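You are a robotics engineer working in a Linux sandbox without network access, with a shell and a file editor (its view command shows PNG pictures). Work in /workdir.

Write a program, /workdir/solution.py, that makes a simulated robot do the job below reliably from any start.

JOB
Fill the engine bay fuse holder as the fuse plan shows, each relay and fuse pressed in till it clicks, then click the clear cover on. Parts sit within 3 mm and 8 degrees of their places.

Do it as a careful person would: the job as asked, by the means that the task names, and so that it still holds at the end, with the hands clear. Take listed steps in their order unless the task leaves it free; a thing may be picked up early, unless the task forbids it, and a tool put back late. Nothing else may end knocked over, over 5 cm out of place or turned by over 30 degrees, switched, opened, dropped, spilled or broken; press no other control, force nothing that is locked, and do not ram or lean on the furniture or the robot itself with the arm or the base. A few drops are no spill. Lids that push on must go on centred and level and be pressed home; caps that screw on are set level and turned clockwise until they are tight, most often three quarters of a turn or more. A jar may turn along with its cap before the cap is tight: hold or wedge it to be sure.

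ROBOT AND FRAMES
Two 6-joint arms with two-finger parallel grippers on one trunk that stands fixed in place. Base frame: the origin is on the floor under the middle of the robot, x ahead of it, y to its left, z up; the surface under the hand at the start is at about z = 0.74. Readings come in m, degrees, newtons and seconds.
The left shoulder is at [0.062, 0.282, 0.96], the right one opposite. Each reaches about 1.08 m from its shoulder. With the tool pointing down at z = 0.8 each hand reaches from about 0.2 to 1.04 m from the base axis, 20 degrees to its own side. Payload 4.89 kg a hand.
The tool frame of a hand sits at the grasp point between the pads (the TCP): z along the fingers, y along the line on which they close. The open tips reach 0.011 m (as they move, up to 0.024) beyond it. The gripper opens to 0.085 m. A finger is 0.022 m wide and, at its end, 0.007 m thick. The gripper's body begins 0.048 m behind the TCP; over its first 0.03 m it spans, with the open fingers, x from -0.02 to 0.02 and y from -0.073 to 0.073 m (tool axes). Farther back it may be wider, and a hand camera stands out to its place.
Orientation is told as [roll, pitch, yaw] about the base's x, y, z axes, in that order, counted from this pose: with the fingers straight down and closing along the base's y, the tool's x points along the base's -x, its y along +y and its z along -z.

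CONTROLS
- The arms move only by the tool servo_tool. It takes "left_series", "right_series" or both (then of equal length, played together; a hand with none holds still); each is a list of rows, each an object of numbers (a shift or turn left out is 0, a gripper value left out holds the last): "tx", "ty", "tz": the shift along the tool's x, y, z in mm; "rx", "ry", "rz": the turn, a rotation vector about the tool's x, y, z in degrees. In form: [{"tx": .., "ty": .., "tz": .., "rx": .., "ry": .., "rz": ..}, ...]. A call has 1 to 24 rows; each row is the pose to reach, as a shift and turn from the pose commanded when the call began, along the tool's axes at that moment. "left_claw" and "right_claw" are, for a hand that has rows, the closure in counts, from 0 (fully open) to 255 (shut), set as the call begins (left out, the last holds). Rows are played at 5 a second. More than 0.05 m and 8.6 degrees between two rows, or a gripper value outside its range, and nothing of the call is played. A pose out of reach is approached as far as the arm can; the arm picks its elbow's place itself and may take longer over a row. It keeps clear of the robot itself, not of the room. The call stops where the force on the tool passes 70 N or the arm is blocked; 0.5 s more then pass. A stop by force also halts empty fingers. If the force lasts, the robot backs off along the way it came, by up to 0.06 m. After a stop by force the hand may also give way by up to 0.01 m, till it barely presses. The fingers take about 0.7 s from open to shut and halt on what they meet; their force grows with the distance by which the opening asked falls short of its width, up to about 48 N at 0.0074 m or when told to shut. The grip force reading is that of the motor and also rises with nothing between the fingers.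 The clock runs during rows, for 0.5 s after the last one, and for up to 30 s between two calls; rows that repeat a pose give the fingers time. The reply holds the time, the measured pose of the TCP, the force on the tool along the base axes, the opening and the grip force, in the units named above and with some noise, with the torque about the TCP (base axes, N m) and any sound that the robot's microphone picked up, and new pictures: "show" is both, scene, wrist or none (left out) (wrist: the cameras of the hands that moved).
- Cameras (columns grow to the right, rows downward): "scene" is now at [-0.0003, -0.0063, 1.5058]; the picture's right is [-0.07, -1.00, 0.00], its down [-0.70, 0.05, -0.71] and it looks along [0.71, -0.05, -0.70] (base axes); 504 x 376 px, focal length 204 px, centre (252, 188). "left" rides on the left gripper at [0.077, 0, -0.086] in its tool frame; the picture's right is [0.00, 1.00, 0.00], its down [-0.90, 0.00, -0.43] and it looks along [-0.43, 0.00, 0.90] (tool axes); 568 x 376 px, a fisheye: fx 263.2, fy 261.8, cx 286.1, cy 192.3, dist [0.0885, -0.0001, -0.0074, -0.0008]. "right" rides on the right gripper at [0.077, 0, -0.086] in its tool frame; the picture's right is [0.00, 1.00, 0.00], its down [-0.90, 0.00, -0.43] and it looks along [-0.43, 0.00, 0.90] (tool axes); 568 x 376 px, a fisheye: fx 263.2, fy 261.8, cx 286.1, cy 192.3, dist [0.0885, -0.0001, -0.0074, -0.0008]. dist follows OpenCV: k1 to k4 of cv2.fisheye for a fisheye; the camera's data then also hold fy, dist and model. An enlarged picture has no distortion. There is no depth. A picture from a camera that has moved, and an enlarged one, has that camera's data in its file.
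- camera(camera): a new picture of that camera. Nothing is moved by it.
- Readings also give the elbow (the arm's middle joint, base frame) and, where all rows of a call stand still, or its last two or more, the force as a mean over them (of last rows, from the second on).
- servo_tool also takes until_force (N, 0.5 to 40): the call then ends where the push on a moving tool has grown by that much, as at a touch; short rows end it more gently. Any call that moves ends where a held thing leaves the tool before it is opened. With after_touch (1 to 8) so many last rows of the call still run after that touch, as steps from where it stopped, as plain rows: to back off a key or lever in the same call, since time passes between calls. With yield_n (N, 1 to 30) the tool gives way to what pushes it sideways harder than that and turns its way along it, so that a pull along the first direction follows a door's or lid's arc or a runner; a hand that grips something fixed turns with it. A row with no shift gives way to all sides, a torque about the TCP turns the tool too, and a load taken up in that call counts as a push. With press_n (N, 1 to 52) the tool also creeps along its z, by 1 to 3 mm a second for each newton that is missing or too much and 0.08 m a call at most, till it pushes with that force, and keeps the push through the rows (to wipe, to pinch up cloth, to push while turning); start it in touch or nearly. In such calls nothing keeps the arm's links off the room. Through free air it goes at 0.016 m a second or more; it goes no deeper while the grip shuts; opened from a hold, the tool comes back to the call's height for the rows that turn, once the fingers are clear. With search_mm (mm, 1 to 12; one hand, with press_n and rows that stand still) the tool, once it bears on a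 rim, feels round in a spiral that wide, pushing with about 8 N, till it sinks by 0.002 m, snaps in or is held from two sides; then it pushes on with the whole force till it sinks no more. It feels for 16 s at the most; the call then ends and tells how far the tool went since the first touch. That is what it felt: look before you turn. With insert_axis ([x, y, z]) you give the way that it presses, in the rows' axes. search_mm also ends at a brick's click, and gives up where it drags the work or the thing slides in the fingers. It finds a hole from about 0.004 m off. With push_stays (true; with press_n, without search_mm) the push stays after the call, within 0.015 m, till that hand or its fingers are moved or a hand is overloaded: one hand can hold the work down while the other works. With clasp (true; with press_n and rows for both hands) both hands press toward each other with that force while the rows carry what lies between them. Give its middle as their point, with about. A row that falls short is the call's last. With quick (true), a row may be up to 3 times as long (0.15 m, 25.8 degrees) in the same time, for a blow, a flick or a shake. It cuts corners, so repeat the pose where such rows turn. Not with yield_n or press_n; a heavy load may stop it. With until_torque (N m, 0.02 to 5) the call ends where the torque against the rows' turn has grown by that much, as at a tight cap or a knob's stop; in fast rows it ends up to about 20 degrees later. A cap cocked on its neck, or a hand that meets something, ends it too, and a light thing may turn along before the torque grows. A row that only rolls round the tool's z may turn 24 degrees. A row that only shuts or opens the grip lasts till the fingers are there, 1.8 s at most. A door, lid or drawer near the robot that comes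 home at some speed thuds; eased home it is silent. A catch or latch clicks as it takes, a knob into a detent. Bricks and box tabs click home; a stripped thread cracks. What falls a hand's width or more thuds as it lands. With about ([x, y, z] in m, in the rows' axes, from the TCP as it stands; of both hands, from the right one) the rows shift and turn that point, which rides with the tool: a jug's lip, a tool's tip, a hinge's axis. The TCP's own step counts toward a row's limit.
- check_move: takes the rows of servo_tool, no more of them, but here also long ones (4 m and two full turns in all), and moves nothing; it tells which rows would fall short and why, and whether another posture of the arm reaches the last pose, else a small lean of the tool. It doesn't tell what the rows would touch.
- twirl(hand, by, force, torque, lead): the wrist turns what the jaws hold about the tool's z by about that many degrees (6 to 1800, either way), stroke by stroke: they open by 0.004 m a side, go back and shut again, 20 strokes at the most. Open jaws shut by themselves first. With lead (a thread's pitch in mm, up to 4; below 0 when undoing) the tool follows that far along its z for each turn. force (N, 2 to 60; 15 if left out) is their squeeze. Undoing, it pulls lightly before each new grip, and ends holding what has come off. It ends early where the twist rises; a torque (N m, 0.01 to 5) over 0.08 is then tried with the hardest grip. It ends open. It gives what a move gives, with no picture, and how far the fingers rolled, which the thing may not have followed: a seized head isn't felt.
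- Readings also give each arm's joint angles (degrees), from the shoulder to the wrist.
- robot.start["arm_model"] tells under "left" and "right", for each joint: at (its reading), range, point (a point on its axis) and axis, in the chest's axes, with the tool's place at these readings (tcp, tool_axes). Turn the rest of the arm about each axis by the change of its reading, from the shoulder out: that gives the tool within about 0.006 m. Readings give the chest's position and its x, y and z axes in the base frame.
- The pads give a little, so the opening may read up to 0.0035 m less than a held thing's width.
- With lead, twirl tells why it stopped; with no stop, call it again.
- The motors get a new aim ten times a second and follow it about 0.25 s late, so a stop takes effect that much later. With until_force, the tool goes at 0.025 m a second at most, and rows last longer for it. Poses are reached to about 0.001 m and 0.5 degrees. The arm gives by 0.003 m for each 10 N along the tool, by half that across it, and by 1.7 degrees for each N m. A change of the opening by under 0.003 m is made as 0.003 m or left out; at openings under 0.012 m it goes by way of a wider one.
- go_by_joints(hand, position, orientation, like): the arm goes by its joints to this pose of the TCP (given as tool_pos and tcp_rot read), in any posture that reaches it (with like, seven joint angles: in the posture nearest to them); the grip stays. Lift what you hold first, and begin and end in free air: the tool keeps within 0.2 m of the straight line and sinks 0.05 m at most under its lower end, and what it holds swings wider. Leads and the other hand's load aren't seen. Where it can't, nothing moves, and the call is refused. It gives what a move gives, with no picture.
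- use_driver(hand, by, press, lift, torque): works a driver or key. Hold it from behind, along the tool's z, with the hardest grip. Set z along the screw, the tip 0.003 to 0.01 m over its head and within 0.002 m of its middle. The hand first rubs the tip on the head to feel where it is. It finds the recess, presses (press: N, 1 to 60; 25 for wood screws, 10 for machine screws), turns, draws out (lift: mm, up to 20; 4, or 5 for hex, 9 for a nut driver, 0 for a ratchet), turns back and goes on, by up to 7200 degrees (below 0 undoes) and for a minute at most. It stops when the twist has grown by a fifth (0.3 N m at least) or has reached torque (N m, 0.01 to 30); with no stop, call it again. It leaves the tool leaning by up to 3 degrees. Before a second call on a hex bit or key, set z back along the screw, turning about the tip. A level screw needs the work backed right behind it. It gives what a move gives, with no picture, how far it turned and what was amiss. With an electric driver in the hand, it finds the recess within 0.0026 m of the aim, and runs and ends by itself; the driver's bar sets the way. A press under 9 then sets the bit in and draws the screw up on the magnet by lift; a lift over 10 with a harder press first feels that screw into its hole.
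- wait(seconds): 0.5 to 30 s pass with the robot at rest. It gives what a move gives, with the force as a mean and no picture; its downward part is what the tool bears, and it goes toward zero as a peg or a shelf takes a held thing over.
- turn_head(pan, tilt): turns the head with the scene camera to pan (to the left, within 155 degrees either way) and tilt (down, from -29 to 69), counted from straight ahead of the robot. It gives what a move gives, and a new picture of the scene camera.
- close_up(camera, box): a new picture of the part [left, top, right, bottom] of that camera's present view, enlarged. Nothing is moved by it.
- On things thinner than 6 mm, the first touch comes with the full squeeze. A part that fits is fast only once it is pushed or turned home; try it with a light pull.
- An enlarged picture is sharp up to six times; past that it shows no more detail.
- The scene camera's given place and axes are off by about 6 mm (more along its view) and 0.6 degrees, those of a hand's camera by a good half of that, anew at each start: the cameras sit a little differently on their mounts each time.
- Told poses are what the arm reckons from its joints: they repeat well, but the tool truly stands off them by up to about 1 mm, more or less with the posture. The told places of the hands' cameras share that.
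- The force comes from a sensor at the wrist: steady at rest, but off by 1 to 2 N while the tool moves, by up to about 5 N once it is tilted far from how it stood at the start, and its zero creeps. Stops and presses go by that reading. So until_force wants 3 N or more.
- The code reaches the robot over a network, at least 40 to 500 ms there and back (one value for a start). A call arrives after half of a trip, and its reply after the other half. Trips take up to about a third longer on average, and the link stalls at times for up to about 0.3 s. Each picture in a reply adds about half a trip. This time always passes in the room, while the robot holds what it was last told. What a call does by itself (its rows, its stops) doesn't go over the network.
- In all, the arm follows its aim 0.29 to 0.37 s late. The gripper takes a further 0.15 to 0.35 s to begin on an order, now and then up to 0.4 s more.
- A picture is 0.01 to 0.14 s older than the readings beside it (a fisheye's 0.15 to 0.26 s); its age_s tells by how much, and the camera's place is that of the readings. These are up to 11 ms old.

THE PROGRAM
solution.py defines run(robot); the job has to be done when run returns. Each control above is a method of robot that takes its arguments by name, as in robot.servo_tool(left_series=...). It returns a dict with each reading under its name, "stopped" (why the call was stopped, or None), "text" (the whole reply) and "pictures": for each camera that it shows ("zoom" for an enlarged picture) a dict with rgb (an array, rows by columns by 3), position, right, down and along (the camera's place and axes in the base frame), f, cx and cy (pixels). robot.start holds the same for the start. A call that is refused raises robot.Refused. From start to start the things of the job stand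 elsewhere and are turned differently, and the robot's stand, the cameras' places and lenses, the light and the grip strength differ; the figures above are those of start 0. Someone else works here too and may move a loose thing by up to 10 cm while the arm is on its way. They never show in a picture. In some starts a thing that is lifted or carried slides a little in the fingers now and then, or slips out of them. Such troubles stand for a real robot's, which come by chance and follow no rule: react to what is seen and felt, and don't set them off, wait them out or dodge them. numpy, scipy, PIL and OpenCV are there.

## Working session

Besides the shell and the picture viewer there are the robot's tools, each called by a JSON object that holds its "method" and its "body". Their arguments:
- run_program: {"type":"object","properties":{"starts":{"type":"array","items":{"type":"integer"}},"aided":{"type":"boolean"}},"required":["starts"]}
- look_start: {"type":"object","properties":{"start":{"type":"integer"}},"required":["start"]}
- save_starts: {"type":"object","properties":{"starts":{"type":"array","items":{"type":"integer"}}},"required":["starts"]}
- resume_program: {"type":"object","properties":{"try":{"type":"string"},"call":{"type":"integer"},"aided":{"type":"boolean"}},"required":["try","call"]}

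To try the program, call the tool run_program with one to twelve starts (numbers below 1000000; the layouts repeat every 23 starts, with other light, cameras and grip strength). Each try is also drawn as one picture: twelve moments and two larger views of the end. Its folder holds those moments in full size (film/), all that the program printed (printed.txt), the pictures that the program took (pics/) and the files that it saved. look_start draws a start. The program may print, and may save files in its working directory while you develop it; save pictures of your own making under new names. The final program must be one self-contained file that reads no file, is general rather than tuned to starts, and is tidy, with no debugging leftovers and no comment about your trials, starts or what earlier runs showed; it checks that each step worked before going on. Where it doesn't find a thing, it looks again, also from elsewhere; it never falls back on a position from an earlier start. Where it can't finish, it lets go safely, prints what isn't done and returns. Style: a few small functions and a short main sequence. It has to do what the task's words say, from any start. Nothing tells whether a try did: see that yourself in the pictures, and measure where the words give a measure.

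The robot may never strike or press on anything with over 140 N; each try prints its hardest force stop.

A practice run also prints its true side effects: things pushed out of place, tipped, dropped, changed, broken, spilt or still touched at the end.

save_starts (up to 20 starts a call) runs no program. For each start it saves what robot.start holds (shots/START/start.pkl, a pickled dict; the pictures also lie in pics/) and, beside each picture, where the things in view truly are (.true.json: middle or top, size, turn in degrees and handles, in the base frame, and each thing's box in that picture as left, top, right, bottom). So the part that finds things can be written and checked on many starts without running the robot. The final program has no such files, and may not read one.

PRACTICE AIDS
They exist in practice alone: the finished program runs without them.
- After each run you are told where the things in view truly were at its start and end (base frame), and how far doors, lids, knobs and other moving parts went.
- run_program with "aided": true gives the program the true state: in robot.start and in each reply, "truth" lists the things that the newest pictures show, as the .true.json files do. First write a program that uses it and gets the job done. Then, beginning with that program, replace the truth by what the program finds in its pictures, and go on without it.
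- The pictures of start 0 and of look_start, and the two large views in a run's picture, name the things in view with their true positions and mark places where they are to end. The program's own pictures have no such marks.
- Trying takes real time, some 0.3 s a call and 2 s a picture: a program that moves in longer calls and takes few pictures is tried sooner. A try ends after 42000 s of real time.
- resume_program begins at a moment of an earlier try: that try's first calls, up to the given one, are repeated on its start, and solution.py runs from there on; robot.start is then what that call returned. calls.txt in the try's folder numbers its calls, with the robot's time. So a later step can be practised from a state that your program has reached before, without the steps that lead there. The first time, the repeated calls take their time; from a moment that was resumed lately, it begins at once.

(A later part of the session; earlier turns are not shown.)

```bash
cd /workdir && cat src/f_plan.py src/g_work.py
```

```text
# ---------------------------------------------------------------- planning

SLACK = 0.01
BACK = frame((0, 0, -0.04))
SQUARE_ON = np.array([sign * axis for axis in np.eye(3) for sign in (1, -1)])
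ACROSS_THICKNESS = SQUARE_ON[2:4]


@dataclass
class Move:
    """One pick and place; `grip` is the tool's pose in the thing's frame, `seat` the place of the plan to fill."""
    arm: Arm
    thing: Thing
    grip: np.ndarray
    goal: np.ndarray
    seat: int = None
    gripped: bool = False

    @property
    def width(self):
        return round(np.abs(self.grip[:3, 1]) @ self.thing.shape.size, 4)

    @property
    def least_width(self):
        """A thing that is gripped askew may turn till one of its faces lies flat on the pad."""
        sides = zip(self.thing.shape.size, self.grip[:3, 1])
        return min(side for side, share in sides if abs(share) > 0.05 or self.thing.astray)

    @property
    def opening(self):
        return min(OPEN, self.width + SLACK * (2 if self.thing.astray else 1))

    @property
    def load(self):
        return inverse(self.grip) @ self.thing.solids


def grips(shape, ups, closings, sunk=0.0, slide=0.0):
    """Grips, plainest first, that keep the fingertips off the floor whichever of the directions `ups` points up."""
    middle = -np.sum(ups, 0) / np.linalg.norm(np.sum(ups, 0))
    for tilt, closing in itertools.product((0, 8, -8, 15, -15, 22, -22, 30, -30, 40, -40), closings):
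        along = middle * np.cos(np.radians(tilt)) + np.cross(closing, middle) * np.sin(np.radians(tilt))
        if np.abs(np.dot(ups, closing)).max() > 0.5 or np.dot(ups, along).max() > -0.49:
            continue
        across = np.cross(closing, along)
        tip = UP * (abs(closing[2]) < 0.99) * shape.pins / 2 + 0.002 * along + slide * across
        for up in ups:
            floor = sunk + 0.0025 - np.abs(up) @ shape.size / 2
            tip += up * max(0, floor + FINGER * abs(across @ up) - tip @ up)
        grip = frame(tip - tip_length(np.abs(closing) @ shape.size) * along)
        grip[:3, :3] = np.stack([across, closing, along], 1)
        yield grip


def any_grips(thing):
    """Grips from above on a thing that lies anyhow: deep and square ones first, then shallow and skewed ones."""
    shape, up = thing.shape, thing.pose[2, :3]
    if shape is HANDLE:
        yield from itertools.chain(grips(shape, [UP], ACROSS_THICKNESS), grips(shape, [UP], SQUARE_ON[:2]))
        return
    level = np.cross(up, np.eye(3)[np.abs(up).argmin()])
    turns = Rotation.from_rotvec(np.outer(np.arange(0, 360, 15), up), degrees=True)
    closings = turns.apply(level / np.linalg.norm(level))
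    skews = np.round(np.degrees(np.arccos(np.clip(np.abs(closings).max(1), 0, 1))) / 15)
    height = np.abs(up) @ shape.size
    depths = np.arange(height / 2 + 0.002, 0.004, -0.003) if thing.astray else [height]
    for depth, skew, slide in itertools.product(depths, range(5), (0, 0.004, -0.004, 0.008, -0.008)):
        yield from grips(shape, [up], closings[skews == skew], max(0, height - depth - 0.0025), slide)


def aloft(tool, load=(), height=0.088):
    """The tool raised till the fingers and their load are this high over the table."""
    return raised(tool, max(0, TABLE + height - lowest(tool @ np.array([*hand_boxes(0), *load]))))


def workable(move, pose, obstacles):
    """Can the arm come to, hold and leave the thing at this pose?"""
    tool = pose @ move.grip
    if not move.arm.reaches([tool, tool @ BACK, aloft(tool @ BACK), aloft(tool, move.load)]):
        return False
    way = np.array([tool, tool @ frame((0, 0, -0.02)), tool @ BACK, raised(tool, 0.03), aloft(tool, move.load)])
    return (clearance(tool @ hand_boxes(move.least_width), obstacles, 0.001) > 0.0005
            and clearance(way[:, None] @ hand_boxes(move.opening), obstacles, 0.001) > 0.0005)


def can_pick(bench, move, pose, obstacles):
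    """Is the grip workable, and not one that has failed there before?"""
    tool = pose @ move.grip
    tried = any(distance(tool, old) < 0.003 and angle(tool, old) < 5 for old in bench.failed)
    return not tried and workable(move, pose, obstacles)


def insertions(bench, thing, obstacles):
    """The ways to hold the thing that work at one of its seats."""
    shape = thing.shape
    holds = grips(shape, [UP], ACROSS_THICKNESS, 0 if shape is HANDLE else shape.depth)
    moves = [Move(arm, thing, grip, pose, seat) for grip in holds for arm in bench.nearest_arms(thing.pose)
             for seat, pose in bench.seats(thing, arm.holder)]
    return [move for move in moves if workable(move, move.goal, obstacles)]


def regrips(bench, thing, pose, holds, attitude, obstacles):
    """Moves that take the thing from this pose by one of the grips and set it on free table in this attitude."""
    holds, near = list(holds), (pose[:3, 3] + 2 * bench.holder[:3, 3]) / 3
    for arm in bench.nearest_arms(pose):
        moves = (Move(arm, thing, grip, pose) for grip in holds)
        moves = list(itertools.islice((move for move in moves if can_pick(bench, move, pose, obstacles)), 5))
        for there in itertools.islice(bench.spots(thing, attitude, near), 180 if moves else 0):
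            move = next((move for move in moves if workable(move, there.pose, obstacles)), None)
            if move:
                yield replace(move, goal=there.pose)


def shortest_start(bench, thing, pose, endings, obstacles):
    """The first of the fewest moves that bring the thing from this pose to one of the endings, or None."""
    if quarter_turns(pose) == 0:
        return next((move for move in endings if can_pick(bench, move, pose, obstacles)), None)
    attitude = np.eye(4) if quarter_turns(pose) == 1 else frame(roll=90)
    holds = grips(thing.shape, np.round([pose[2, :3], attitude[2, :3]]), SQUARE_ON)
    return next((move for move in regrips(bench, thing, pose, holds, attitude, obstacles)
                 if shortest_start(bench, thing, move.goal, endings, obstacles)), None)


def shift(bench, thing, endings, obstacles):
    """A move that only brings the thing to a better place, or None."""
    attitude = np.eye(4) if thing.shape is HANDLE else thing.pose
    return next((move for move in regrips(bench, thing, thing.pose, any_grips(thing), attitude, obstacles)
                 if thing.astray or shortest_start(bench, thing, move.goal, endings, obstacles)), None)


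def quarter_turns(pose):
    """How often a thing has to be tipped over to stand upright."""
    return round(1 - pose[2, 2])


def rank(bench, thing):
    """What lies on the holder goes first, then what a filled holder would hem in, then the relays, then the fuses."""
    x, y, _ = apply(inverse(bench.holder), thing.pose[:3, 3])
    hemmed_in = (x > 0.03 and abs(y) < 0.25) or clearance(thing.boxes(), bench.holder @ HOLDER, 0.025) < 0.025
    return 0 if thing.astray else 1 if hemmed_in else 2 if thing.shape is RELAY else 3


def next_move(bench, things):
    """The next move for the most urgent thing that can be moved, or None."""
    front = bench.holder @ frame((-0.2, 0, 0))
    options = [(thing, direct) for thing in things for direct in (True, False) if not (direct and thing.astray)]
    options.sort(key=lambda o: (rank(bench, o[0]), not o[1], quarter_turns(o[0].pose), distance(o[0].pose, front)))
    for thing, direct in options:
        obstacles = bench.obstacles(thing)
        endings = insertions(bench, thing, obstacles)
        move = (shortest_start(bench, thing, thing.pose, endings, obstacles) if direct
                else shift(bench, thing, endings, obstacles))
        if move:
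            return move
    return None


# ---------------------------------------------------------------- getting about and looking

def margins(obstacles, ends):
    """The obstacles grouped by the gap that a way has to keep from them, which is less where its ends have less."""
    gaps = np.array([min(0.003, clearance(ends, solid) - 0.002) for solid in obstacles])
    return [(obstacles[gaps == gap], gap) for gap in np.unique(gaps)]


def route(bench, arm, goal, solids, load, but):
    """Poses that lead over everything to above the goal, with a load as low as may be, round the front if need be."""
    groups = margins(bench.obstacles(but), [aloft(pose, load) @ solids for pose in (arm.pose, goal)])
    heights = np.arange(0.025, 0.12, 0.009) if len(load) else (0.088, 0.115)
    for height, detour in sorted(itertools.product(heights, range(3)), key=lambda way: way[0] + 0.025 * way[1]):
        start, end = aloft(arm.pose, load, height), aloft(goal, load, height)
        front = [frame((bench.holder[0, 3] - 0.16 - pose[0, 3], 0, 0)) @ pose for pose in (start, end)]
        upright = [aloft(tool_pose(pose[:3, 3], heading(pose[:3, 1]) - 90), load, height) for pose in front]
        stops = [arm.drawn_in(pose) for pose in [start] + arm.through([start, *([], front, upright)[detour], end])]
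        fine = np.array(arm.through(stops, 0.01, 4))
        swept = fine[:, None] @ solids
        if arm.reaches(fine, spare=0) and all(clearance(swept, group, 0.004) > gap for group, gap in groups):
            return stops[:1] + arm.through(stops)
    raise Blocked(f"the {arm.name} arm has no free way")


def travel(bench, arm, goal, gap=None, load=(), but=None):
    """Rise, go across and come down to a pose; `load` is what the hand holds of the thing `but`."""
    arm.aim, way = arm.pose, route(bench, arm, goal, np.array([*hand_boxes(gap or arm.gap), *load]), load, but)
    arm.go(arm.line(arm.aim, way[0], 0.02) + way + way[-1:] + arm.line(way[-1], goal, 0.02) + [goal] * 2, gap)
    if distance(arm.pose, goal) > 0.001 or angle(arm.pose, goal) > 0.6:
        arm.aim = arm.pose
        arm.go([goal] * 3)


def park(bench, but=None):
    """Take the arms to the sides, clear of the table."""
    for arm in bench.arms:
        if arm is not but and distance(arm.pose, arm.home) > 0.02:
            travel(bench, arm, arm.home)


def look_down(bench, arm, target, reach=0.42, yaw=0, lean=0, field=None):
    """A view from above a point in the holder's frame, of the points `field` or else all around it."""
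    park(bench, but=arm)
    target = apply(bench.holder, target)
    away, back = heading(target - arm.shoulder), frame(-CAMERA - reach * np.array([-0.15, 0, 0.99]))
    for pitch in range(lean, 55, 5):
        pose = frame(target, away, -pitch) @ tool_pose((0, 0, 0), yaw - away) @ back
        if arm.reaches([pose]) and clearance(pose @ hand_boxes(OPEN), bench.obstacles()) > 0.005:
            travel(bench, arm, pose, OPEN)
            around = [(-0.55, -0.95, 1), (0.55, 0.1, 1)] if reach > 0.3 else [(-0.5, -0.6, 1), (0.5, 0.2, 1)]
            return arm.look(apply(arm.pose @ arm.lens, around) if field is None else field)
    raise Blocked(f"the {arm.name} arm cannot look at {target.round(2)}")


def holder_views(bench):
    """Views of the holder from four sides, with the things blanked out whose places are known."""
    cover_only = bench.missing() == ["clear"]
    x, y = (0.13, 0.22) if cover_only else (0.085, 0.135)
    field = apply(bench.holder @ box((-x, x), (-y, y), (0.04, 0.07)), CORNERS)
    views = [look_down(bench, arm, (ahead, arm.side * aside, 0.05), 0.32, 0, lean, field)
             for arm in bench.arms for ahead, aside, lean in ((0.04, 0.16, 0), (0, 0.02, 25))]
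    known = [solid for thing in bench.loose for solid in thing.boxes(0.01)]
    known += [] if cover_only else [thing.boxes(0.0015)[0] for thing in bench.seated.values()]
    for view in views:
        view.blank = view.covered(known)
    return views


def look_ahead(bench, pan):
    """Find the card and the holder with the head camera, and read the plan."""
    wide = bench.robot.turn_head(pan=pan, tilt=36)["pictures"]["scene"]
    middle = apply(frame(yaw=pan), (0.95, 0, TABLE))
    view = zoom(bench.robot, "scene", wide, apply(frame(middle) @ box((-0.2, 0.2), (-0.38, 0.38), (0, 0.21)), CORNERS))
    bench.card, match_of_card = locate_card(view, middle + [0.1, 0, 0], (0.15, 0.35), 0.008, np.arange(-32, 33, 4))
    if match_of_card < 0.04:
        raise Blocked("the plan is not in view")
    bench.wanted = read_plan(view, bench.card) + ["clear"]
    bench.holder = locate_sockets(view, locate_body(view, middle - [0.08, 0, 0], (0.12, 0.3)), 0.05, 12)


def measure_holder(bench, arm):
    """Find the holder and the card as this arm reckons them, and how its camera sits."""
    view = look_down(bench, arm, (0.1, 0, 0))
    bench.holder = locate_sockets(view, bench.holder, 0.05, 6)
    stances = (0, 0.26, 0, 15), (0.03, 0.2, 90, 0), (0.03, 0.2, -90, 0), (0.03, 0.17, 0, 35)
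    views = [look_down(bench, arm, (0, arm.side * y, 0.047), reach, yaw, lean) for y, reach, yaw, lean in stances]
    arm.mount, arm.holder, misfit = calibrate(views, bench.holder)
    if misfit > 0.0006:
        raise Blocked(f"the {arm.name} hand does not see the sockets clearly")
    arm.holder[2, 3] = TABLE
    bench.holder, view.pose = arm.holder, view.told @ arm.mount
    yaws = heading(bench.card[:, 0]) + np.array([-2, 0, 2])
    bench.card, _ = locate_card(view, bench.card[:3, 3], (0.028, 0.024), 0.004, yaws)


def get_bearings(bench):
    """Take the hands out of the way, read the plan and measure the holder; on failure look again, further aside."""
    for arm in bench.arms:
        arm.go(arm.line(arm.aim, arm.home))
    for pan in (0, 10, -10):
        try:
            look_ahead(bench, pan)
            for arm in bench.arms:
                measure_holder(bench, arm)
            return
        except Blocked as trouble:
            print(f"Looking again: {trouble}.")
            park(bench)
    raise Blocked("the holder and its plan were not found")


def survey(bench):
    """Find all that is still to be seated; if something is missing, search the holder and look again from elsewhere."""
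    needed, known, found = bench.missing(), bench.loose, []
    for far, near, inner, outer in ((0.1, -0.09, 0.14, 0.44), (0.15, -0.03, 0.03, 0.3)):
        for arm, (x, y) in itertools.product(bench.arms, ((far, inner), (far, outer), (near, outer), (near, inner))):
            with suppress(Blocked):
                view = look_down(bench, arm, (x, arm.side * y, 0))
                found += sightings(bench, arm, view, dict.fromkeys(needed), known)
        bench.loose = best_of(found, needed)
        if bench.lost() and bench.reference:
            with suppress(Blocked):
                views = holder_views(bench)
                bench.loose += filter(None, [find_stray(bench, views, colour) for colour in sorted(set(bench.lost()))])
        if not bench.lost():
            return


def in_sight(bench, eye, thing):
    """Is the thing seen from above and with nothing in the way?"""
    sight, cube = eye - thing.pose[:3, 3], box(*[(-0.011, 0.011)] * 3)
    beam = [frame(thing.pose[:3, 3] + share * sight) @ cube for share in np.linspace(0.12, 0.8, 9)]
    return sight[2] > 0.62 * np.linalg.norm(sight) and clearance(beam, bench.obstacles(thing)) > 0


def inspect(bench, move):
    """Correct the thing's pose by a close look, from where the approach begins if it can be seen from there."""
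    arm, thing = move.arm, move.thing
    ready = thing.pose @ move.grip @ BACK
    field = [corner for solid in thing.boxes(0.022) for corner in apply(solid, CORNERS)]
    if in_sight(bench, apply(ready, CAMERA), thing):
        travel(bench, arm, ready, move.opening)
        view = arm.look(field)
    else:
        view = look_down(bench, arm, apply(inverse(bench.holder), thing.pose[:3, 3]), 0.22, field=field)
    found = [(seen, score) for seen, score in sightings(bench, arm, view, [thing.colour], [thing])
             if distance(seen.pose, thing.pose) < 0.02]
    if not found:
        raise Blocked(f"the {thing} is not where it was")
    thing.pose = best_of(found, [thing.colour])[0].pose


# ---------------------------------------------------------------- moving things

def lower(arm, goal):
    """Go toward a pose, the last of the way slowly, and stop at a touch."""
    near = raised(goal, min(0.008, arm.aim[2, 3] - goal[2, 3]))
    arm.play(arm.line(arm.aim, near, 0.005) + arm.line(near, goal, 0.0015) + [goal], until_force=5)


def press(arm, forces, **options):
    """Push straight down with the hardest grip, more and more firmly, and tell whether it clicked."""
    for force in forces:
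        down = (arm.aim[:3, :3].T @ -UP).tolist()
        if "snap" in arm.play([arm.aim] * 6, gap=0, press_n=force, insert_axis=down, **options)["text"]:
            return True
    return False


def let_go(move):
    arm = move.arm
    arm.play([arm.aim] * 2, move.opening)
    arm.play(arm.line(arm.aim, arm.aim @ BACK, 0.012))


def holding(move):
    """Does the opening show that the thing is between the fingers?"""
    return move.gripped and move.least_width - 0.0028 < move.arm.gap < move.opening - 0.007


def height_over_goal(move):
    return (move.arm.pose @ inverse(move.grip))[2, 3] - move.goal[2, 3]


def pick(bench, move):
    """Look once more from close by and grip the thing; False if it lies otherwise than was planned for."""
    arm, thing = move.arm, move.thing
    planned = thing.pose
    park(bench, but=arm)
    if not thing.astray:
        inspect(bench, move)
    as_planned = distance(thing.pose, planned) <= 0.004 and angle(thing.pose, planned) <= 8
    if not (as_planned and workable(move, thing.pose, bench.obstacles(thing))):
        return False
    tool = thing.pose @ move.grip
    if distance(arm.pose, tool @ BACK) > 0.02:
        travel(bench, arm, tool @ BACK, move.opening)
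    approach = arm.through([arm.aim, tool @ frame((0, 0, -0.035)), tool], 0.005) + [tool]
    touched = arm.play(approach, until_force=7)["stopped"]
    if touched and distance(arm.pose, tool) > (0.008 if thing.shape is HANDLE else 0.003):
        raise Blocked(f"the fingers met something at the {thing}")
    move.grip = move.grip @ frame((inverse(tool) @ arm.pose)[:3, 3] * [1, 0, 1])
    arm.play([arm.aim] * 2, gap=0 if thing.shape is HANDLE else move.least_width - 0.004)
    move.gripped = True
    if not holding(move):
        raise Blocked(f"the fingers did not close on the {thing}")
    return True


def carry(bench, move, height):
    """Bring the thing over its goal and lower it till it touches."""
    travel(bench, move.arm, raised(move.goal @ move.grip, height), load=move.load, but=move.thing)
    lower(move.arm, raised(move.goal @ move.grip, -0.002))
    if not holding(move):
        raise Blocked(f"the {move.thing} has left the fingers")


def set_down(bench, move):
    """Put the thing on the table at its goal."""
    carry(bench, move, 0.025)
    if height_over_goal(move) > 0.005 and not move.thing.astray:
        raise Blocked(f"something is in the way of the {move.thing}")
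    move.thing.pose = move.goal
    let_go(move)


def push_home(move):
    """Press on the thing's top with the shut fingertips, and tell whether it is home then."""
    arm, tool = move.arm, move.goal @ move.grip
    fingertip = apply(tool, (-FINGER * np.sign(round(tool[2, 0], 1)), 0, tip_length(0)))
    touch = frame(apply(move.goal, UP * move.thing.shape.size[2] / 2) - fingertip) @ tool
    arm.go(arm.line(arm.aim, raised(touch, 0.02), 0.01) + [raised(touch, 0.02)] * 4, gap=0)
    lower(arm, touch)
    home = press(arm, (30, 42, 52)) or arm.pose[2, 3] < touch[2, 3] + 0.001
    arm.play(arm.line(arm.aim, raised(touch, 0.03), 0.012))
    return home


def insert(bench, move):
    """Put the thing into its seat and press it till it clicks, in the fingers or else with their tips."""
    arm, thing, depth = move.arm, move.thing, move.thing.shape.depth
    carry(bench, move, depth + 0.008)
    clicked = press(arm, (14,))
    if not clicked and height_over_goal(move) > depth - 0.003:
        clicked = press(arm, (14,), search_mm=4)
        if not clicked and height_over_goal(move) > depth - 0.003:
            raise Blocked(f"the {thing} does not enter its seat")
    clicked = clicked or press(arm, (24, 34, 44, 52))
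    let_go(move)
    if not clicked and not push_home(move):
        bench.proud.append(thing)
    bench.loose.remove(thing)
    thing.pose, bench.seated[move.seat] = move.goal, thing


def put_back(bench, move):
    """After a mishap, set what is still held down where it came from, and open the fingers."""
    if holding(move):
        try:
            carry(bench, replace(move, goal=move.thing.pose), 0.025)
        except Blocked:
            lower(move.arm, raised(move.arm.aim, TABLE - lowest(move.arm.aim @ move.load)))
    if move.gripped:
        move.arm.play([move.arm.aim] * 2, move.opening)
```

```bash
cd /workdir && cat src/h_main.py src/e_see.py
```

```text
# ---------------------------------------------------------------- the job

MOVE_LIMIT, MISHAP_LIMIT, DEAD_END_LIMIT = 160, 30, 2


def carry_out(bench, move):
    """Make the move; False after a mishap, when the hand is empty again but things may have moved."""
    tool = move.thing.pose @ move.grip
    try:
        if pick(bench, move):
            (set_down if move.seat is None else insert)(bench, move)
        else:
            bench.failed.append(tool)
        return True
    except (Blocked, bench.robot.Refused) as trouble:
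        print(f"Looking again: {trouble}.")
        bench.failed.append(tool)
        put_back(bench, move)
        return False


def seat(bench, shapes):
    """Seat all things of these shapes, finding them anew after each mishap and when no move is left."""
    bench.reference, mishaps, dead_ends = holder_views(bench), 0, 0
    for _ in range(MOVE_LIMIT):
        done = not any(SHAPES[colour] in shapes for colour in bench.missing())
        if done or mishaps > MISHAP_LIMIT or dead_ends > DEAD_END_LIMIT:
            return
        move = next_move(bench, [thing for thing in bench.loose if thing.shape in shapes])
        if not move:
            dead_ends += 1
            bench.failed.clear()
            survey(bench)
        elif not carry_out(bench, move) or move.thing.astray:
            mishaps += 1
            survey(bench)


def seat_all(bench):
    """Fill the holder, put the cover on if every part has clicked, and take the hands away in any case."""
    try:
        survey(bench)
        seat(bench, (RELAY, FUSE))
        if bench.missing() == ["clear"] and not bench.proud:
            seat(bench, (HANDLE,))
    finally:
        park(bench)


def report(bench):
    undone = [f"the {Thing(colour, None)} is not in its place" for colour in bench.missing()]
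    undone += [f"the {thing} has not clicked" for thing in bench.proud]
    undone += [] if bench.wanted else ["nothing has been seated"]
    print("Not done: " + "; ".join(undone) + "." if undone else "The holder is filled and the cover is on.")


def run(robot):
    bench = Bench(robot)
    try:
        get_bearings(bench)
        seat_all(bench)
    except (Blocked, robot.Refused) as trouble:
        print(f"Stopped: {trouble}.")
    report(bench)


# ---------------------------------------------------------------- finding the loose things

# The logarithms of red over green and of blue over green, against the table.
HUES = {"red": (1.36, 0.06), "orange": (0.52, -0.95), "yellow": (0.16, -1.21),
        "green": (-0.97, -0.55), "blue": (-0.6, 0.67), "pink": (0.56, 0.34)}
EDGES = np.array([[np.roll((t, a, b), axis) for t in np.linspace(-0.75, 0.75, 7)]
                  for axis in range(3) for a in (-1, 1) for b in (-1, 1)])
FAINT_EDGE_BONUS, LEAST_SCORE = 0.12, 0.78
ATTITUDES = (frame(roll=90), frame(), frame(pitch=90), frame(roll=180))


def tones(rgb):
    """Red over green, blue over green and brightness, all as logarithms."""
    log = np.log(rgb + 8)
    return np.stack([log[..., 0] - log[..., 1], log[..., 2] - log[..., 1], log.mean(-1)], -1)


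def against_table(view, table):
    """The picture's tones less those of the bare table, which is fitted as a smooth background."""
    tone = tones(cv2.GaussianBlur(view.rgb, (0, 0), 1.0))
    v, u = np.indices(table.shape) / len(table) - 0.5
    terms = np.stack([u * 0 + 1, u, v, u * u, u * v, v * v], -1)
    samples, basis = tone[::5, ::5][table[::5, ::5]], terms[::5, ::5][table[::5, ::5]]
    fitted = np.zeros((6, 3))
    fitted[0] = np.median(samples[samples[:, 2] >= np.median(samples[:, 2])], 0)
    for limit in (1.5, 1, 1):
        bare = np.all(np.abs(samples - basis @ fitted) <= limit * np.array([0.04, 0.04, 0.18]), 1)
        damping = np.diag([0, 1, 1, 3, 3, 3]) * 0.002 * bare.sum()
        fitted = np.linalg.lstsq(basis[bare].T @ basis[bare] + damping, basis[bare].T @ samples[bare], rcond=None)[0]
    return tone - terms @ fitted


def colour_masks(tone):
    """For each colour, the masks in which a thing of it may show; a black relay that glares is partly grey."""
    chroma, brightness = tone[..., :2], tone[..., 2]
    hues = np.array(list(HUES.values()))
    strength = np.linalg.norm(hues, axis=1)
    along = chroma @ (hues.T / strength)
    masks = {name: [(along.argmax(-1) == i) & (along[..., i] > 0.33 * strength[i])] for i, name in enumerate(HUES)}
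    dull = np.linalg.norm(chroma - [0.04, 0.08], axis=-1) < 0.16
    black = dull & (brightness < -0.6 - 4 * np.maximum(0, 0.08 - chroma.sum(-1)))
    grey = dull & (brightness > -0.6) & (chroma @ [0.3, 1] > 0.055)
    handle = dull & (brightness < -0.5) & (chroma[..., 0] > 0)
    return dict(masks, black=[black, black | grey], grey=[grey, black | grey], clear=[handle])


def patches(view, mask, width):
    """The filled mask of each patch that could be a part this wide."""
    scale = view.scale(view.on_level(view.centre, TABLE + 0.02))
    small, large = (cv2.getStructuringElement(cv2.MORPH_ELLIPSE, (2 * round(radius * scale) + 1,) * 2)
                    for radius in (0.0015, 0.28 * width))
    solid = binary_fill_holes(cv2.morphologyEx(mask.astype(np.uint8), cv2.MORPH_CLOSE, small)).astype(np.uint8)
    count, labels, stats, middles = cv2.connectedComponentsWithStats(cv2.morphologyEx(solid, cv2.MORPH_OPEN, large))
    areas = [stats[i, 4] / view.scale(view.on_level(middles[i], TABLE + 0.02)) ** 2 for i in range(count)]
    return [labels == i for i in range(1, count) if 1.5e-4 < areas[i] < 4e-3 and mask[labels == i].mean() > 0.55]


def body(shape, inset=0.0002):
    """The box of a part without its pins."""
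    x, y, z = np.array(shape.size) / 2 - inset
    return box((-x, x), (-y, y), (shape.pins - z, z))


def visible_edges(view, solid):
    """Points along the box's edges that face the camera, their outward normals in the picture,
    their weights, and whether they lie on its silhouette."""
    eye = apply(inverse(solid), view.pose[:3, 3])
    faces = (EDGES[:, 0] + EDGES[:, -1]) / 2 * eye > 1
    points = apply(solid, EDGES[faces.any(1)])
    pixels = view.project(points)
    normals = (pixels[:, -1] - pixels[:, 0]) @ [[0, 1], [-1, 0]]
    length = np.linalg.norm(normals, axis=1) + 1e-6
    normals *= (np.sign(np.sum(normals * (pixels[:, 0] - view.project(solid[:3, 3])), 1)) / length)[:, None]
    on_top = points[..., 2].min(1) > solid[2, 3]
    return points, normals[:, None], length * np.where(on_top, 1, 0.5), faces[faces.any(1)].sum(1) == 1


def match(view, tone, patch, solid, span, step, yaws):
    """Slide and turn a box till its edges lie on steps of tone and it holds the patch; gives the pose and its score."""
    scale, centre = view.scale(solid[:3, 3]), solid[:3, 3]
    tone = cv2.GaussianBlur(tone * [2.5, 2.5, 1], (0, 0), 0.3 * step * scale).astype(np.float32)
    patch, across = patch.astype(np.float32), max(0.7 * step * scale, 1.0)

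    def score(places, yaw):
        turned = frame(centre, yaw) @ frame(-centre) @ solid
        points, normals, weights, rim = visible_edges(view, turned)
        pixels = view.project(points + (places - centre)[..., None, None, :])
        steps = np.nan_to_num(sample(tone, pixels + across * normals) - sample(tone, pixels - across * normals))
        contrast = np.linalg.norm(steps.mean(-2), axis=-1)
        inside, outside = (np.nan_to_num(sample(patch, pixels + side * scale * normals)).mean(-1)
                           for side in (-0.003, 0.003))
        return (contrast / (contrast + 0.2) + rim * (0.3 * inside - 0.6 * outside)) @ weights / weights.sum()

    pose, best = search(score, centre, (span, span), step, yaws)
    return pose @ frame(-centre), best


def label_cue(view, tone, pose, shape):
    """Above zero if the top end shows print, the more so if that reads upright; below zero if it shows none."""
    width, thickness, height = shape.size
    eye = apply(inverse(pose), view.pose[:3, 3]) - [0, 0, height / 2]
    facing = eye[2] / np.linalg.norm(eye)
    grid = [[(x * width, y * thickness, height / 2) for x in np.linspace(-0.26, 0.26, 21)]
            for y in np.linspace(0.38, -0.38, 12)]
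    brightness = view.sample(tone[..., 2], apply(pose, grid))
    if facing < 0.05 or np.isnan(brightness).any():
        return 0
    printed = np.clip(brightness[:, 5:-5].std(1).mean() / 0.025 - 1.5, -1, 1)
    upper, lower = brightness.std(1).reshape(2, -1).mean(1)
    return min(1, facing * view.scale(pose[:3, 3]) / 600) * printed + 0.3 * (facing > 0.6) * np.sign(upper - lower)


def pin_cue(view, tone, pose, shape):
    """From 0 to 1: how clearly two thin blades stick out of the bottom end of a lying relay."""
    if not shape.pins or abs(pose[2, 2]) > 0.5:
        return 0
    side = np.cross(pose[:3, 2], UP)
    points = np.array([[[apply(pose, (0, 0, z)) + s * side + level * UP for s in np.arange(-28, 29) / 2000]
                        for z in (-0.016, -0.017, -0.018)] for level in (-0.0085, 0.0085)])
    seen = view.sample(np.where(view.covered([pose @ body(shape, -0.0018)]), np.nan, tone[..., 2]), points)
    ridge = np.abs(np.nan_to_num(seen[..., 5:-5] - (seen[..., :-10] + seen[..., 10:]) / 2).mean(1))
    return np.clip(min(ridge[:, :13].max(), ridge[:, -13:].max()) / 0.05 - 0.5, 0, 1)


def shade(view, tone, thing):
    """Black or grey, by a relay's top face, which may glare, and the darkest face that is in view."""
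    solid = thing.pose @ body(thing.shape)
    eye, sight = apply(inverse(solid), view.pose[:3, 3]), view.pose[:3, 3] - solid[:3, 3]
    facing = np.abs(sight @ thing.pose[:3, :3]) / np.linalg.norm(sight)
    grid = list(itertools.product(np.linspace(-0.6, 0.6, 5), repeat=2))
    points = [[np.roll((np.sign(eye[axis]), *point), axis) for point in grid] for axis in range(3)]
    faces = np.median(view.sample(tone[..., 2], apply(solid, points)), 1)
    return "black" if 2 * faces[np.abs(thing.pose[2, :3]).argmax()] + faces[facing > 0.3].min() < -1.3 else "grey"


def rough_pose(view, tone, patch, thing):
    """The thing's pose after moving it under the patch and trying all ways to turn it, and its score."""
    centre = (thing.pose @ body(thing.shape))[:3, 3] + 0.002 * UP
    pose = frame(view.on_level(np.argwhere(patch).mean(0)[::-1], centre[2]) - centre) @ thing.pose
    change, score = match(view, tone, patch, pose @ body(thing.shape), 0.006, 0.002, np.arange(0, 180, 10))
    return change @ pose, score


def identify_cover(view, tone, patch):
    """The cover whose handle is this patch, fitted by the edges of its shell, and its score."""
    pose, handle = rough_pose(view, tone, patch, Thing("clear", None).resting((0, 0), frame()))
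    change, shell = match(view, tone, 0 * patch, pose @ SHELL, 0.007, 0.001, np.arange(-3, 4))
    return Thing("clear", change @ pose), handle + shell / 2


def identify(view, tone, patch, colour, known):
    """The part of this colour that best explains the patch, and its score; `known` things settle ties."""
    shape, found = SHAPES[colour], []
    if shape is HANDLE:
        return identify_cover(view, tone, patch)
    for attitude in ATTITUDES:
        rough, _ = rough_pose(view, tone, patch, Thing(colour, None).resting((0, 0), attitude))
        for quarter in (0, 90) if shape is RELAY else (0,):
            centre = (rough @ body(shape))[:3, 3]
            pose = frame(centre, quarter) @ frame(-centre) @ rough
            change, score = match(view, tone, patch, pose @ body(shape), 0.0008, 0.0008, (-3, 0, 3))
            for flip in (frame(), frame(yaw=180), frame(pitch=180), frame(roll=180)):
                variant = change @ pose @ frame(UP * shape.pins / 2) @ flip @ frame(-UP * shape.pins / 2)
                if abs(variant[2, 3] - pose[2, 3]) < 0.001:
                    cues = label_cue(view, tone, variant, shape) + pin_cue(view, tone, variant, shape)
                    cues += 0.2 * variant[2, 1] - 0.2 * abs(variant[2, 0])
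                    familiar = any(distance(k.pose, variant) < 0.008 and angle(k.pose, variant) < 20 for k in known)
                    found.append((score + 0.1 * (cues + 0.3 * familiar), variant))
    score, pose = max(found, key=lambda pair: pair[0])
    if colour in HUES:
        return Thing(colour, pose), score
    return Thing(shade(view, tone, Thing(colour, pose)), pose), score + FAINT_EDGE_BONUS


def explain(view, tone, patch, colour, known):
    """What the patch may be: one thing or, where that leaves much of it over, two or three that touch."""
    found = [identify(view, tone, patch, colour, known)]
    if colour in HUES and (patch & ~view.covered(found[0][0].boxes(0.002))).sum() > 0.25 * patch.sum():
        pixels, rounds = np.argwhere(patch).astype(np.float32), (cv2.TERM_CRITERIA_MAX_ITER, 20, 0)
        for count in (2, 3):
            groups = np.full(patch.shape, -1)
            groups[patch] = cv2.kmeans(pixels, count, None, rounds, 2, cv2.KMEANS_PP_CENTERS)[1][:, 0]
            found += [identify(view, tone, groups == group, colour, known) for group in range(count)]
    return found


def sightings(bench, arm, view, colours, known=()):
    """The things of these colours that lie free on the table in this view, each with its score."""
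    x, y, _ = np.moveaxis(apply(inverse(bench.holder), view.on_level(view.pixels(), TABLE + 0.012)), -1, 0)
    around = (x > BENCH_X[0] - 0.015) & (x < BENCH_X[1] + 0.015) & (np.abs(y) < BENCH_Y[1])
    around &= ~view.covered([*bench.card @ CARD, *(thing.boxes(0.002)[0] for thing in bench.seated.values())])
    fingers = arm.pose @ hand_boxes(round(arm.gap, 3))[4:]
    bare = around & (x > BENCH_X[0]) & ~view.covered([*bench.holder @ HOLDER, *fingers])
    tone = against_table(view, bare)
    masks = colour_masks(tone)
    found = [pair for colour in colours for mask in masks[colour]
             for patch in patches(view, mask & (around if colour in HUES else bare), SHAPES[colour].size[1])
             for pair in explain(view, tone, patch, colour, known)]
    return [(thing, score) for thing, score in found if thing.colour in colours and score > LEAST_SCORE
            and not overlap(thing, bench.holder @ HOLDER)
            and clearance(thing.boxes(-0.005)[0], bench.holder @ SURROUNDINGS) > 0]


def overlap(thing, boxes):
    return clearance(thing.boxes(-0.005), boxes) <= 0


def best_of(found, needed):
    """The best sightings that do not overlap, no more of a colour than are needed."""
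    things = []
    for thing, _ in sorted(found, key=lambda pair: -pair[1]):
        taken = sum(other.colour == thing.colour for other in things)
        if taken < needed.count(thing.colour) and not any(overlap(thing, other.boxes()) for other in things):
            things.append(thing)
    return things


def evidence(view, before, colour):
    """For each solid of a thing of this colour: where it may have come since `before` (above zero) and where not."""
    now, then = (tones(cv2.GaussianBlur(v.rgb, (0, 0), 1.0)) for v in (view, before))
    ground = view.on_level(view.pixels(), TABLE + 0.04)
    blank = before.blank
    if colour == "clear" and blank.any():
        # Behind the cover's former place there is only table, and it may have fallen partly back onto that place.
        then[blank] = np.median(then[binary_dilation(blank, iterations=4) & ~blank], 0)
        blank = np.zeros_like(blank)
    known = ~view.blank & (before.sample(blank, ground) == 0)
    change = np.nan_to_num(now - before.sample(then, ground))
    change -= np.median(change[known], 0)
    brighter = change[..., 2]
    if colour == "clear":
        handle = np.where(np.linalg.norm(now[..., :2], axis=-1) > 0.25, -8, 8 * (brighter < -0.65))
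        return [known * handle, known * ((brighter < -0.08) - 0.35 * (brighter < 0.08))]
    if colour == "black":
        soft = cv2.GaussianBlur(brighter, (0, 0), 0.004 * view.scale(view.on_level(view.centre, TABLE)))
        return [known * (((np.abs(brighter - soft) > 0.15) | (brighter > 0.25)) - 0.2)]
    return [known * ((colour_masks(change)[colour][0] if colour in HUES else brighter > 0.25) - 0.35)]


def likeliest_place(bench, views, maps, blur):
    """The point on or just over the holder for which the maps of all views speak the most."""
    grid = apply(bench.holder, np.mgrid[-0.09:0.09:46j, -0.14:0.14:71j, 0.04:0.088:13j].T)
    votes = sum(view.sample(cv2.GaussianBlur(layers[-1], (0, 0), blur * view.scale(bench.holder[:3, 3])), grid)
                for view, layers in zip(views, maps))
    return grid.reshape(-1, 3)[np.nan_to_num(votes, nan=-9).argmax()]


def find_stray(bench, views, colour):
    """The thing of this colour that has fallen onto the holder, fitted to what has changed there, or None."""
    shape = SHAPES[colour]
    solids, span, tilt, attitudes = [body(shape)], 0.012, 60, ATTITUDES[:3]
    if shape is HANDLE:
        solids, span, tilt, attitudes = [body(shape), SHELL], 0.09, 35, [frame()] * 3
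    maps = [evidence(view, before, colour) for view, before in zip(views, bench.reference)]
    middle = likeliest_place(bench, views, maps, span / 2)

    def placed(v, attitude):
        return frame(middle + v[:3], *v[3:]) @ attitude @ frame(-solids[-1][:3, 3])

    def misfit(v, attitude):
        return -sum(layer[view.covered([solid])].sum() for view, layers in zip(views, maps)
                    for layer, solid in zip(layers, placed(v, attitude) @ solids))

    bounds = [(-span, span)] * 3 + [(-90, 90), (-tilt, tilt), (-tilt, tilt)]
    fits = [differential_evolution(misfit, bounds, (attitude,), popsize=10, maxiter=80, tol=0.003, polish=False, seed=i)
            for i, attitude in enumerate(attitudes)]
    best, attitude = min(zip(fits, attitudes), key=lambda pair: pair[0].fun)
    pose = placed(best.x, attitude)
    filled = -best.fun / sum(view.covered(pose @ solids).sum() for view in views)
    return Thing(colour, pose, astray=True) if filled > 0.15 else None


def read_plan(view, card):
    """The colour of each square of the plan, judged against the white paper around it."""
    tone = tones(view.rgb)
    square, paper = (np.median(view.sample(tone, apply(card, cell_frames(half))), 1) for half in (0.0165, 0.0255))
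    wanted = []
    for (_, shape), (*chroma, brightness) in zip(SOCKETS, square - np.median(paper, 0)):
        hues = [name for name in HUES if SHAPES[name] is shape]
        vivid = max(hues, key=lambda name: np.dot(chroma, HUES[name]) / np.linalg.norm(HUES[name]))
        wanted.append(vivid if np.linalg.norm(chroma) > 0.18 else "black" if brightness < -0.75 else "grey")
    return wanted
```

```bash
cd /workdir && cat src/c_holder.py src/d_bench.py; ls runs/025_start21 runs/025_start21/pics; cat runs/025_start21/printed.txt | head -40
```

```text
# ---------------------------------------------------------------- the holder and its plan

@dataclass(frozen=True)
class Shape:
    """What is gripped, upright in its own frame: x across its width, y across its thickness, z to its top.

    `pins` is the length of its blades, `rim` the height of its socket and `depth` how far it goes in.
    """
    size: tuple
    pins: float
    rim: float
    depth: float


FUSE = Shape((0.022, 0.016, 0.028), pins=0.0, rim=0.0466, depth=0.0106)
RELAY = Shape((0.028, 0.024, 0.038), pins=0.009, rim=0.053, depth=0.02)
HANDLE = Shape((0.07, 0.014, 0.016), pins=0.0, rim=0.086, depth=0.009)
SHAPES = dict(black=RELAY, grey=RELAY, orange=RELAY,
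              red=FUSE, yellow=FUSE, green=FUSE, blue=FUSE, pink=FUSE, clear=HANDLE)
SHELL = box((-0.12, 0.12), (-0.08, 0.08), (-0.059, -0.008))

# In the holder's frame: its origin is on the table under its middle, and x points away from the robot.
ROWS = ((0.048, RELAY), (-0.002, FUSE), (-0.046, FUSE))
PITCH, SOCKET_WALL = 0.0364, 0.0035
SOCKETS = [(np.array([x, (2.5 - column) * PITCH, shape.rim]), shape) for x, shape in ROWS for column in range(6)]
HOLDER = np.array([box((-0.081, 0.081), (-0.126, 0.126), (0, 0.027)), box((-0.077, 0.077), (-0.122, 0.122), (0, 0.033)),
                   box((-0.016, 0.016), (-0.147, 0.147), (0, 0.014)), box((0.08, 0.116), (-0.063, -0.038), (0, 0.027)),
                   *(box((x - shape.size[1] / 2 - 0.004, x + shape.size[1] / 2 + 0.004), (-0.11, 0.11), (0, shape.rim))
                     for x, shape in ROWS)])
BENCH_X, BENCH_Y = (-0.272, 0.25), (-0.61, 0.61)
SURROUNDINGS = np.array([box((-0.29, 0.5), (-0.7, 0.7), (-0.1, 0.001)), box((0.24, 0.5), (-0.7, 0.7), (0, 0.18)),
                         box((-0.3, 0.5), (0.63, 0.9), (0, 0.12)), box((-0.3, 0.5), (-0.9, -0.63), (0, 0.12))])

# In the card's frame: its origin is on the table under the middle of its lower edge.
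CARD_LEAN = frame((0, 0, 0.006), pitch=30)
CARD = np.array([CARD_LEAN @ box((-0.006, 0.03), (-0.215, 0.215), (0, 0.305)),
                 box((-0.014, 0.1), (-0.215, 0.215), (0, 0.012))])
CARD_CELLS = np.array([(0, (2.5 - column) * 0.063, up) for up in (0.218, 0.1365, 0.0725) for column in range(6)])


def rim_points(inset=0.0, spread=(-0.3, 0, 0.3)):
    """Points on the outer top edges of all sockets, and their outward normals, in the holder's frame."""
    points, normals = [], []
    for (centre, shape), (axis, sign), along in itertools.product(SOCKETS, ((0, -1), (0, 1), (1, -1), (1, 1)), spread):
        outer = np.array(shape.size[1::-1]) + 2 * SOCKET_WALL
        normals.append(sign * np.eye(3)[axis])
        points.append(centre + normals[-1] * (outer[axis] / 2 - inset) + np.eye(3)[1 - axis] * along * outer[1 - axis])
    return np.array(points), np.array(normals)


def locate(view, image, marks, weights, centre, span, step, yaws):
    """The pose on the table at which the weighted marks gather the most of the image, and that score."""
    blurred = cv2.GaussianBlur(image, (0, 0), 0.4 * step * view.scale(centre))

    def score(places, yaw):
        values = view.sample(blurred, places[..., None, :] + apply(frame(yaw=yaw), marks))
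        return np.nansum((values - np.nanmean(blurred)) * weights, -1) / np.abs(weights).sum()

    return search(score, centre, span, step, yaws)


def locate_body(view, centre, span):
    """Find the holder roughly, as a dark body of its size with lighter table around it."""
    xs, ys = np.linspace(-0.065, 0.065, 12), np.linspace(-0.11, 0.11, 12)
    inside = [(x, y, 0.03) for x in xs for y in (-0.115, -0.09, -0.04, 0.04, 0.09, 0.115)]
    inside += [(-0.07, y, 0.013) for y in ys]
    around = [(x, y, 0.01) for x in xs for y in (-0.142, 0.142)]
    around += [(x, y, z) for y in ys for x, z in ((-0.095, 0), (0.09, 0.05))]
    grey = view.rgb.mean(2)
    rim = round(0.008 * view.scale(centre))
    light = cv2.morphologyEx(grey, cv2.MORPH_OPEN, np.ones((rim, rim), np.uint8)) / np.percentile(grey, 75)
    marks, weights = np.array(inside + around), np.repeat([-1.0, 1.5], [len(inside), len(around)])
    return locate(view, np.clip(light, 0.35, 0.6), marks, weights, centre, span, 0.008, np.arange(-15, 16, 3))[0]


def locate_sockets(view, guess, span, turn):
    """Find the holder near a guess by its light socket rims, the dark holes and the dark lanes between the rows."""
    rims, _ = rim_points(0.0015)
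    holes = [centre + [x, y, 0] for centre, _ in SOCKETS for x in (-0.003, 0.003) for y in (-0.007, 0.007)]
    lanes = [(x, y, 0.044) for x in (-0.066, -0.024, 0.02) for y in np.linspace(-0.105, 0.105, 36)]
    weights = np.repeat([1.0, -1.2], [len(rims), len(holes) + len(lanes)])
    grey = view.rgb.mean(2)
    brightness = np.log(np.minimum(grey, np.percentile(grey, 90) * 0.6) + 8)
    return locate(view, brightness, np.vstack([rims, holes, lanes]), weights, guess[:3, 3], (span, span), 0.002,
                  heading(guess[:, 0]) + np.arange(-turn, turn + 1, 1.5))[0]


def cell_frames(half):
    """Eight points at this half width around the middle of each square of the plan, in the card's frame."""
    ring = half * np.array([(0, y, z) for y in (-1, 0, 1) for z in (-1, 0, 1) if y or z])
    return apply(CARD_LEAN, CARD_CELLS[:, None] + ring)


def locate_card(view, centre, span, step, yaws):
    """Find the plan card by the coloured squares of its two rows of fuses."""
    marks = np.concatenate([cell_frames(half)[6:] for half in (0.0165, 0.0255)]).reshape(-1, 3)
    vivid = np.minimum(np.ptp(view.rgb, axis=2) / (view.rgb.max(2) + 30), 0.35)
    return locate(view, vivid, marks, np.repeat([1.0, -1.0], len(marks) // 2), centre, span, step, yaws)


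def rim_edges(view, holder, reach):
    """Which rim points show a clear light-to-dark edge within `reach`, and the pixels of those edges."""
    points, normals = rim_points()
    points, normals = apply(holder, points), normals @ holder[:3, :3].T
    offsets = np.linspace(-reach, reach, 31)
    probes = points[:, None] + normals[:, None] * offsets[:, None]
    grey = np.log(cv2.GaussianBlur(view.rgb.mean(2), (0, 0), 0.8) + 10)
    drop = np.nan_to_num(-np.gradient(view.sample(grey, probes), offsets * 1000, axis=1))
    best = drop.argmax(1)
    faces_away = np.sum((view.pose[:3, 3] - points) * normals, 1) < 0
    seen = np.flatnonzero(faces_away & (drop.max(1) > 0.35) & (best > 0) & (best < len(offsets) - 1))
    return seen, view.project(probes[seen, best[seen]])


def calibrate(views, guess):
    """The camera's error on its mount and the holder's pose that best explain all views, and the misfit."""
    points, normals = rim_points()

    def unpack(v):
        return nudge(v[:6] / 1000), guess @ frame(v[6:9] / 1000, v[9] / 10)

    def misfit(v):
        mount, holder = unpack(v)
        errors = []
        for view, (seen, pixels) in zip(views, edges):
            view.pose = view.told @ mount
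            found = apply(inverse(holder), view.on_level(pixels, holder[2, 3] + points[seen, 2]))
            errors.append(1000 * np.sum((found - points[seen]) * normals[seen], 1))
        return np.concatenate(errors + [v[:6] * [0.3, 0.3, 0.3, 0.15, 0.15, 0.15], v[8:9]])

    edges = [rim_edges(view, locate_sockets(view, guess, 0.012, 3), 0.0015) for view in views]
    v = np.zeros(10)
    for _ in range(4):
        v = least_squares(misfit, v, loss="soft_l1", f_scale=0.3).x
        errors = np.abs(misfit(v))
        edges = [rim_edges(view, unpack(v)[1], 0.0012) for view in views]
    per_column = sum(np.bincount(seen, minlength=len(points)) for seen, _ in edges).reshape(3, 6, -1).sum((0, 2))
    return (*unpack(v), np.percentile(errors, 75) / 1000 if per_column.min() > 6 else np.inf)


# ---------------------------------------------------------------- what is known of the bench

@dataclass(eq=False)
class Thing:
    """A fuse, a relay or the cover, which is known by its handle; `astray` if it has fallen onto the holder."""
    colour: str
    pose: np.ndarray
    astray: bool = False

    def __str__(self):
        return f"{self.colour} " + {FUSE: "fuse", RELAY: "relay", HANDLE: "cover"}[self.shape]

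    @property
    def shape(self):
        return SHAPES[self.colour]

    @property
    def solids(self):
        block = np.diag([*np.array(self.shape.size) / 2, 1])
        return np.array([block, SHELL] if self.shape is HANDLE else [block])

    def boxes(self, margin=0.0):
        grown = self.solids
        grown[:, range(3), range(3)] += margin
        return self.pose @ grown

    def resting(self, place, attitude):
        """The same thing on the table at that place, turned as `attitude` is."""
        pose = attitude.copy()
        pose[:3, 3] = 0
        pose[:3, 3] = (*place[:2], TABLE - lowest(pose @ self.solids))
        return Thing(self.colour, pose)


def lowest(boxes):
    return np.min(boxes[..., 2, 3] - np.abs(boxes[..., 2, :3]).sum(-1))


class Bench:
    """The plan's colours, the things seated (`proud` if unclicked) and loose, and the tool poses of failed grips."""

    def __init__(self, robot):
        self.robot = robot
        self.arms = [Arm(robot, "left"), Arm(robot, "right")]
        self.holder = self.card = None
        self.wanted, self.seated, self.loose, self.proud, self.failed, self.reference = [], {}, [], [], [], []

    def nearest_arms(self, pose):
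        return self.arms if pose[1, 3] > 0 else self.arms[::-1]

    def missing(self):
        """The colours of all that is not seated yet."""
        return [colour for index, colour in enumerate(self.wanted) if index not in self.seated]

    def lost(self):
        """The colours of all that is neither seated nor found."""
        return list((Counter(self.missing()) - Counter(thing.colour for thing in self.loose)).elements())

    def obstacles(self, but=None):
        """The boxes of all that the hands have to keep clear of."""
        boxes = [self.holder @ HOLDER, self.holder @ SURROUNDINGS, self.card @ CARD]
        boxes += [thing.boxes(0.001) for thing in self.seated.values()]
        boxes += [thing.boxes(0.003) for thing in self.loose if thing is not but]
        return np.concatenate(boxes)

    def seats(self, thing, holder):
        """The empty places of the plan for this thing, with its pose when it is home there."""
        shape = thing.shape
        height = shape.rim - shape.depth + shape.size[2] / 2
        if shape is HANDLE:
            return [(len(SOCKETS), holder @ frame((0, 0, height), yaw)) for yaw in (90, -90)]
        return [(index, holder @ frame((*SOCKETS[index][0][:2], height), -90))
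                for index, colour in enumerate(self.wanted) if colour == thing.colour and index not in self.seated]

    def spots(self, thing, attitude, near):
        """Ways to set the thing down on free table, those nearest to a point first."""
        grid = apply(self.holder, list(itertools.product((-0.22, -0.18, -0.14, -0.08), np.arange(-8, 9) * 0.05, [0])))
        obstacles = np.array([b for b in self.obstacles(thing) if lowest(b) > TABLE - 0.05])
        for place in sorted(grid, key=lambda place: np.linalg.norm(place[:2] - near[:2])):
            for yaw in (-90, -60, -120, -30, -150, 0, 180, 30, 150, 60, 120, 90):
                there = thing.resting(place, frame(yaw=yaw) @ attitude)
                edge = min(apply(inverse(self.holder) @ b, CORNERS)[:, 0].min() for b in there.boxes())
                if edge > BENCH_X[0] + 0.03 and clearance(there.boxes(), obstacles, 0.035) >= 0.035:
                    yield there
runs/025_start21:
calls.txt
film
film.png
pics
printed.txt
solution.py

runs/025_start21/pics:
729_zoom.json
729_zoom.png
730_right.json
730_right.png
{'right_tool_pos': [0.8713, -0.1102, 0.8797], 'right_tcp_rot': [0.7, 39.0, -93.3], 'right_force': [2.5, -52.0, 29.4], 'right_mean force': [4.02, -52.06, 30.08], 'right_moment': [-0.43, 0.05, -1.73], 'right_finger_gap': 0.0157, 'right_finger_force': 60.2, 'right_joint angles': [1.8, 53.9, 0.0, 58.8, 117.7, 51.3, 97.0], 'right_elbow': [0.403, -0.402, 1.21]} None ['time_s: 1695.9', "right joints allow a turn about the tool's z of: [80.0, -270.0]"]
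```

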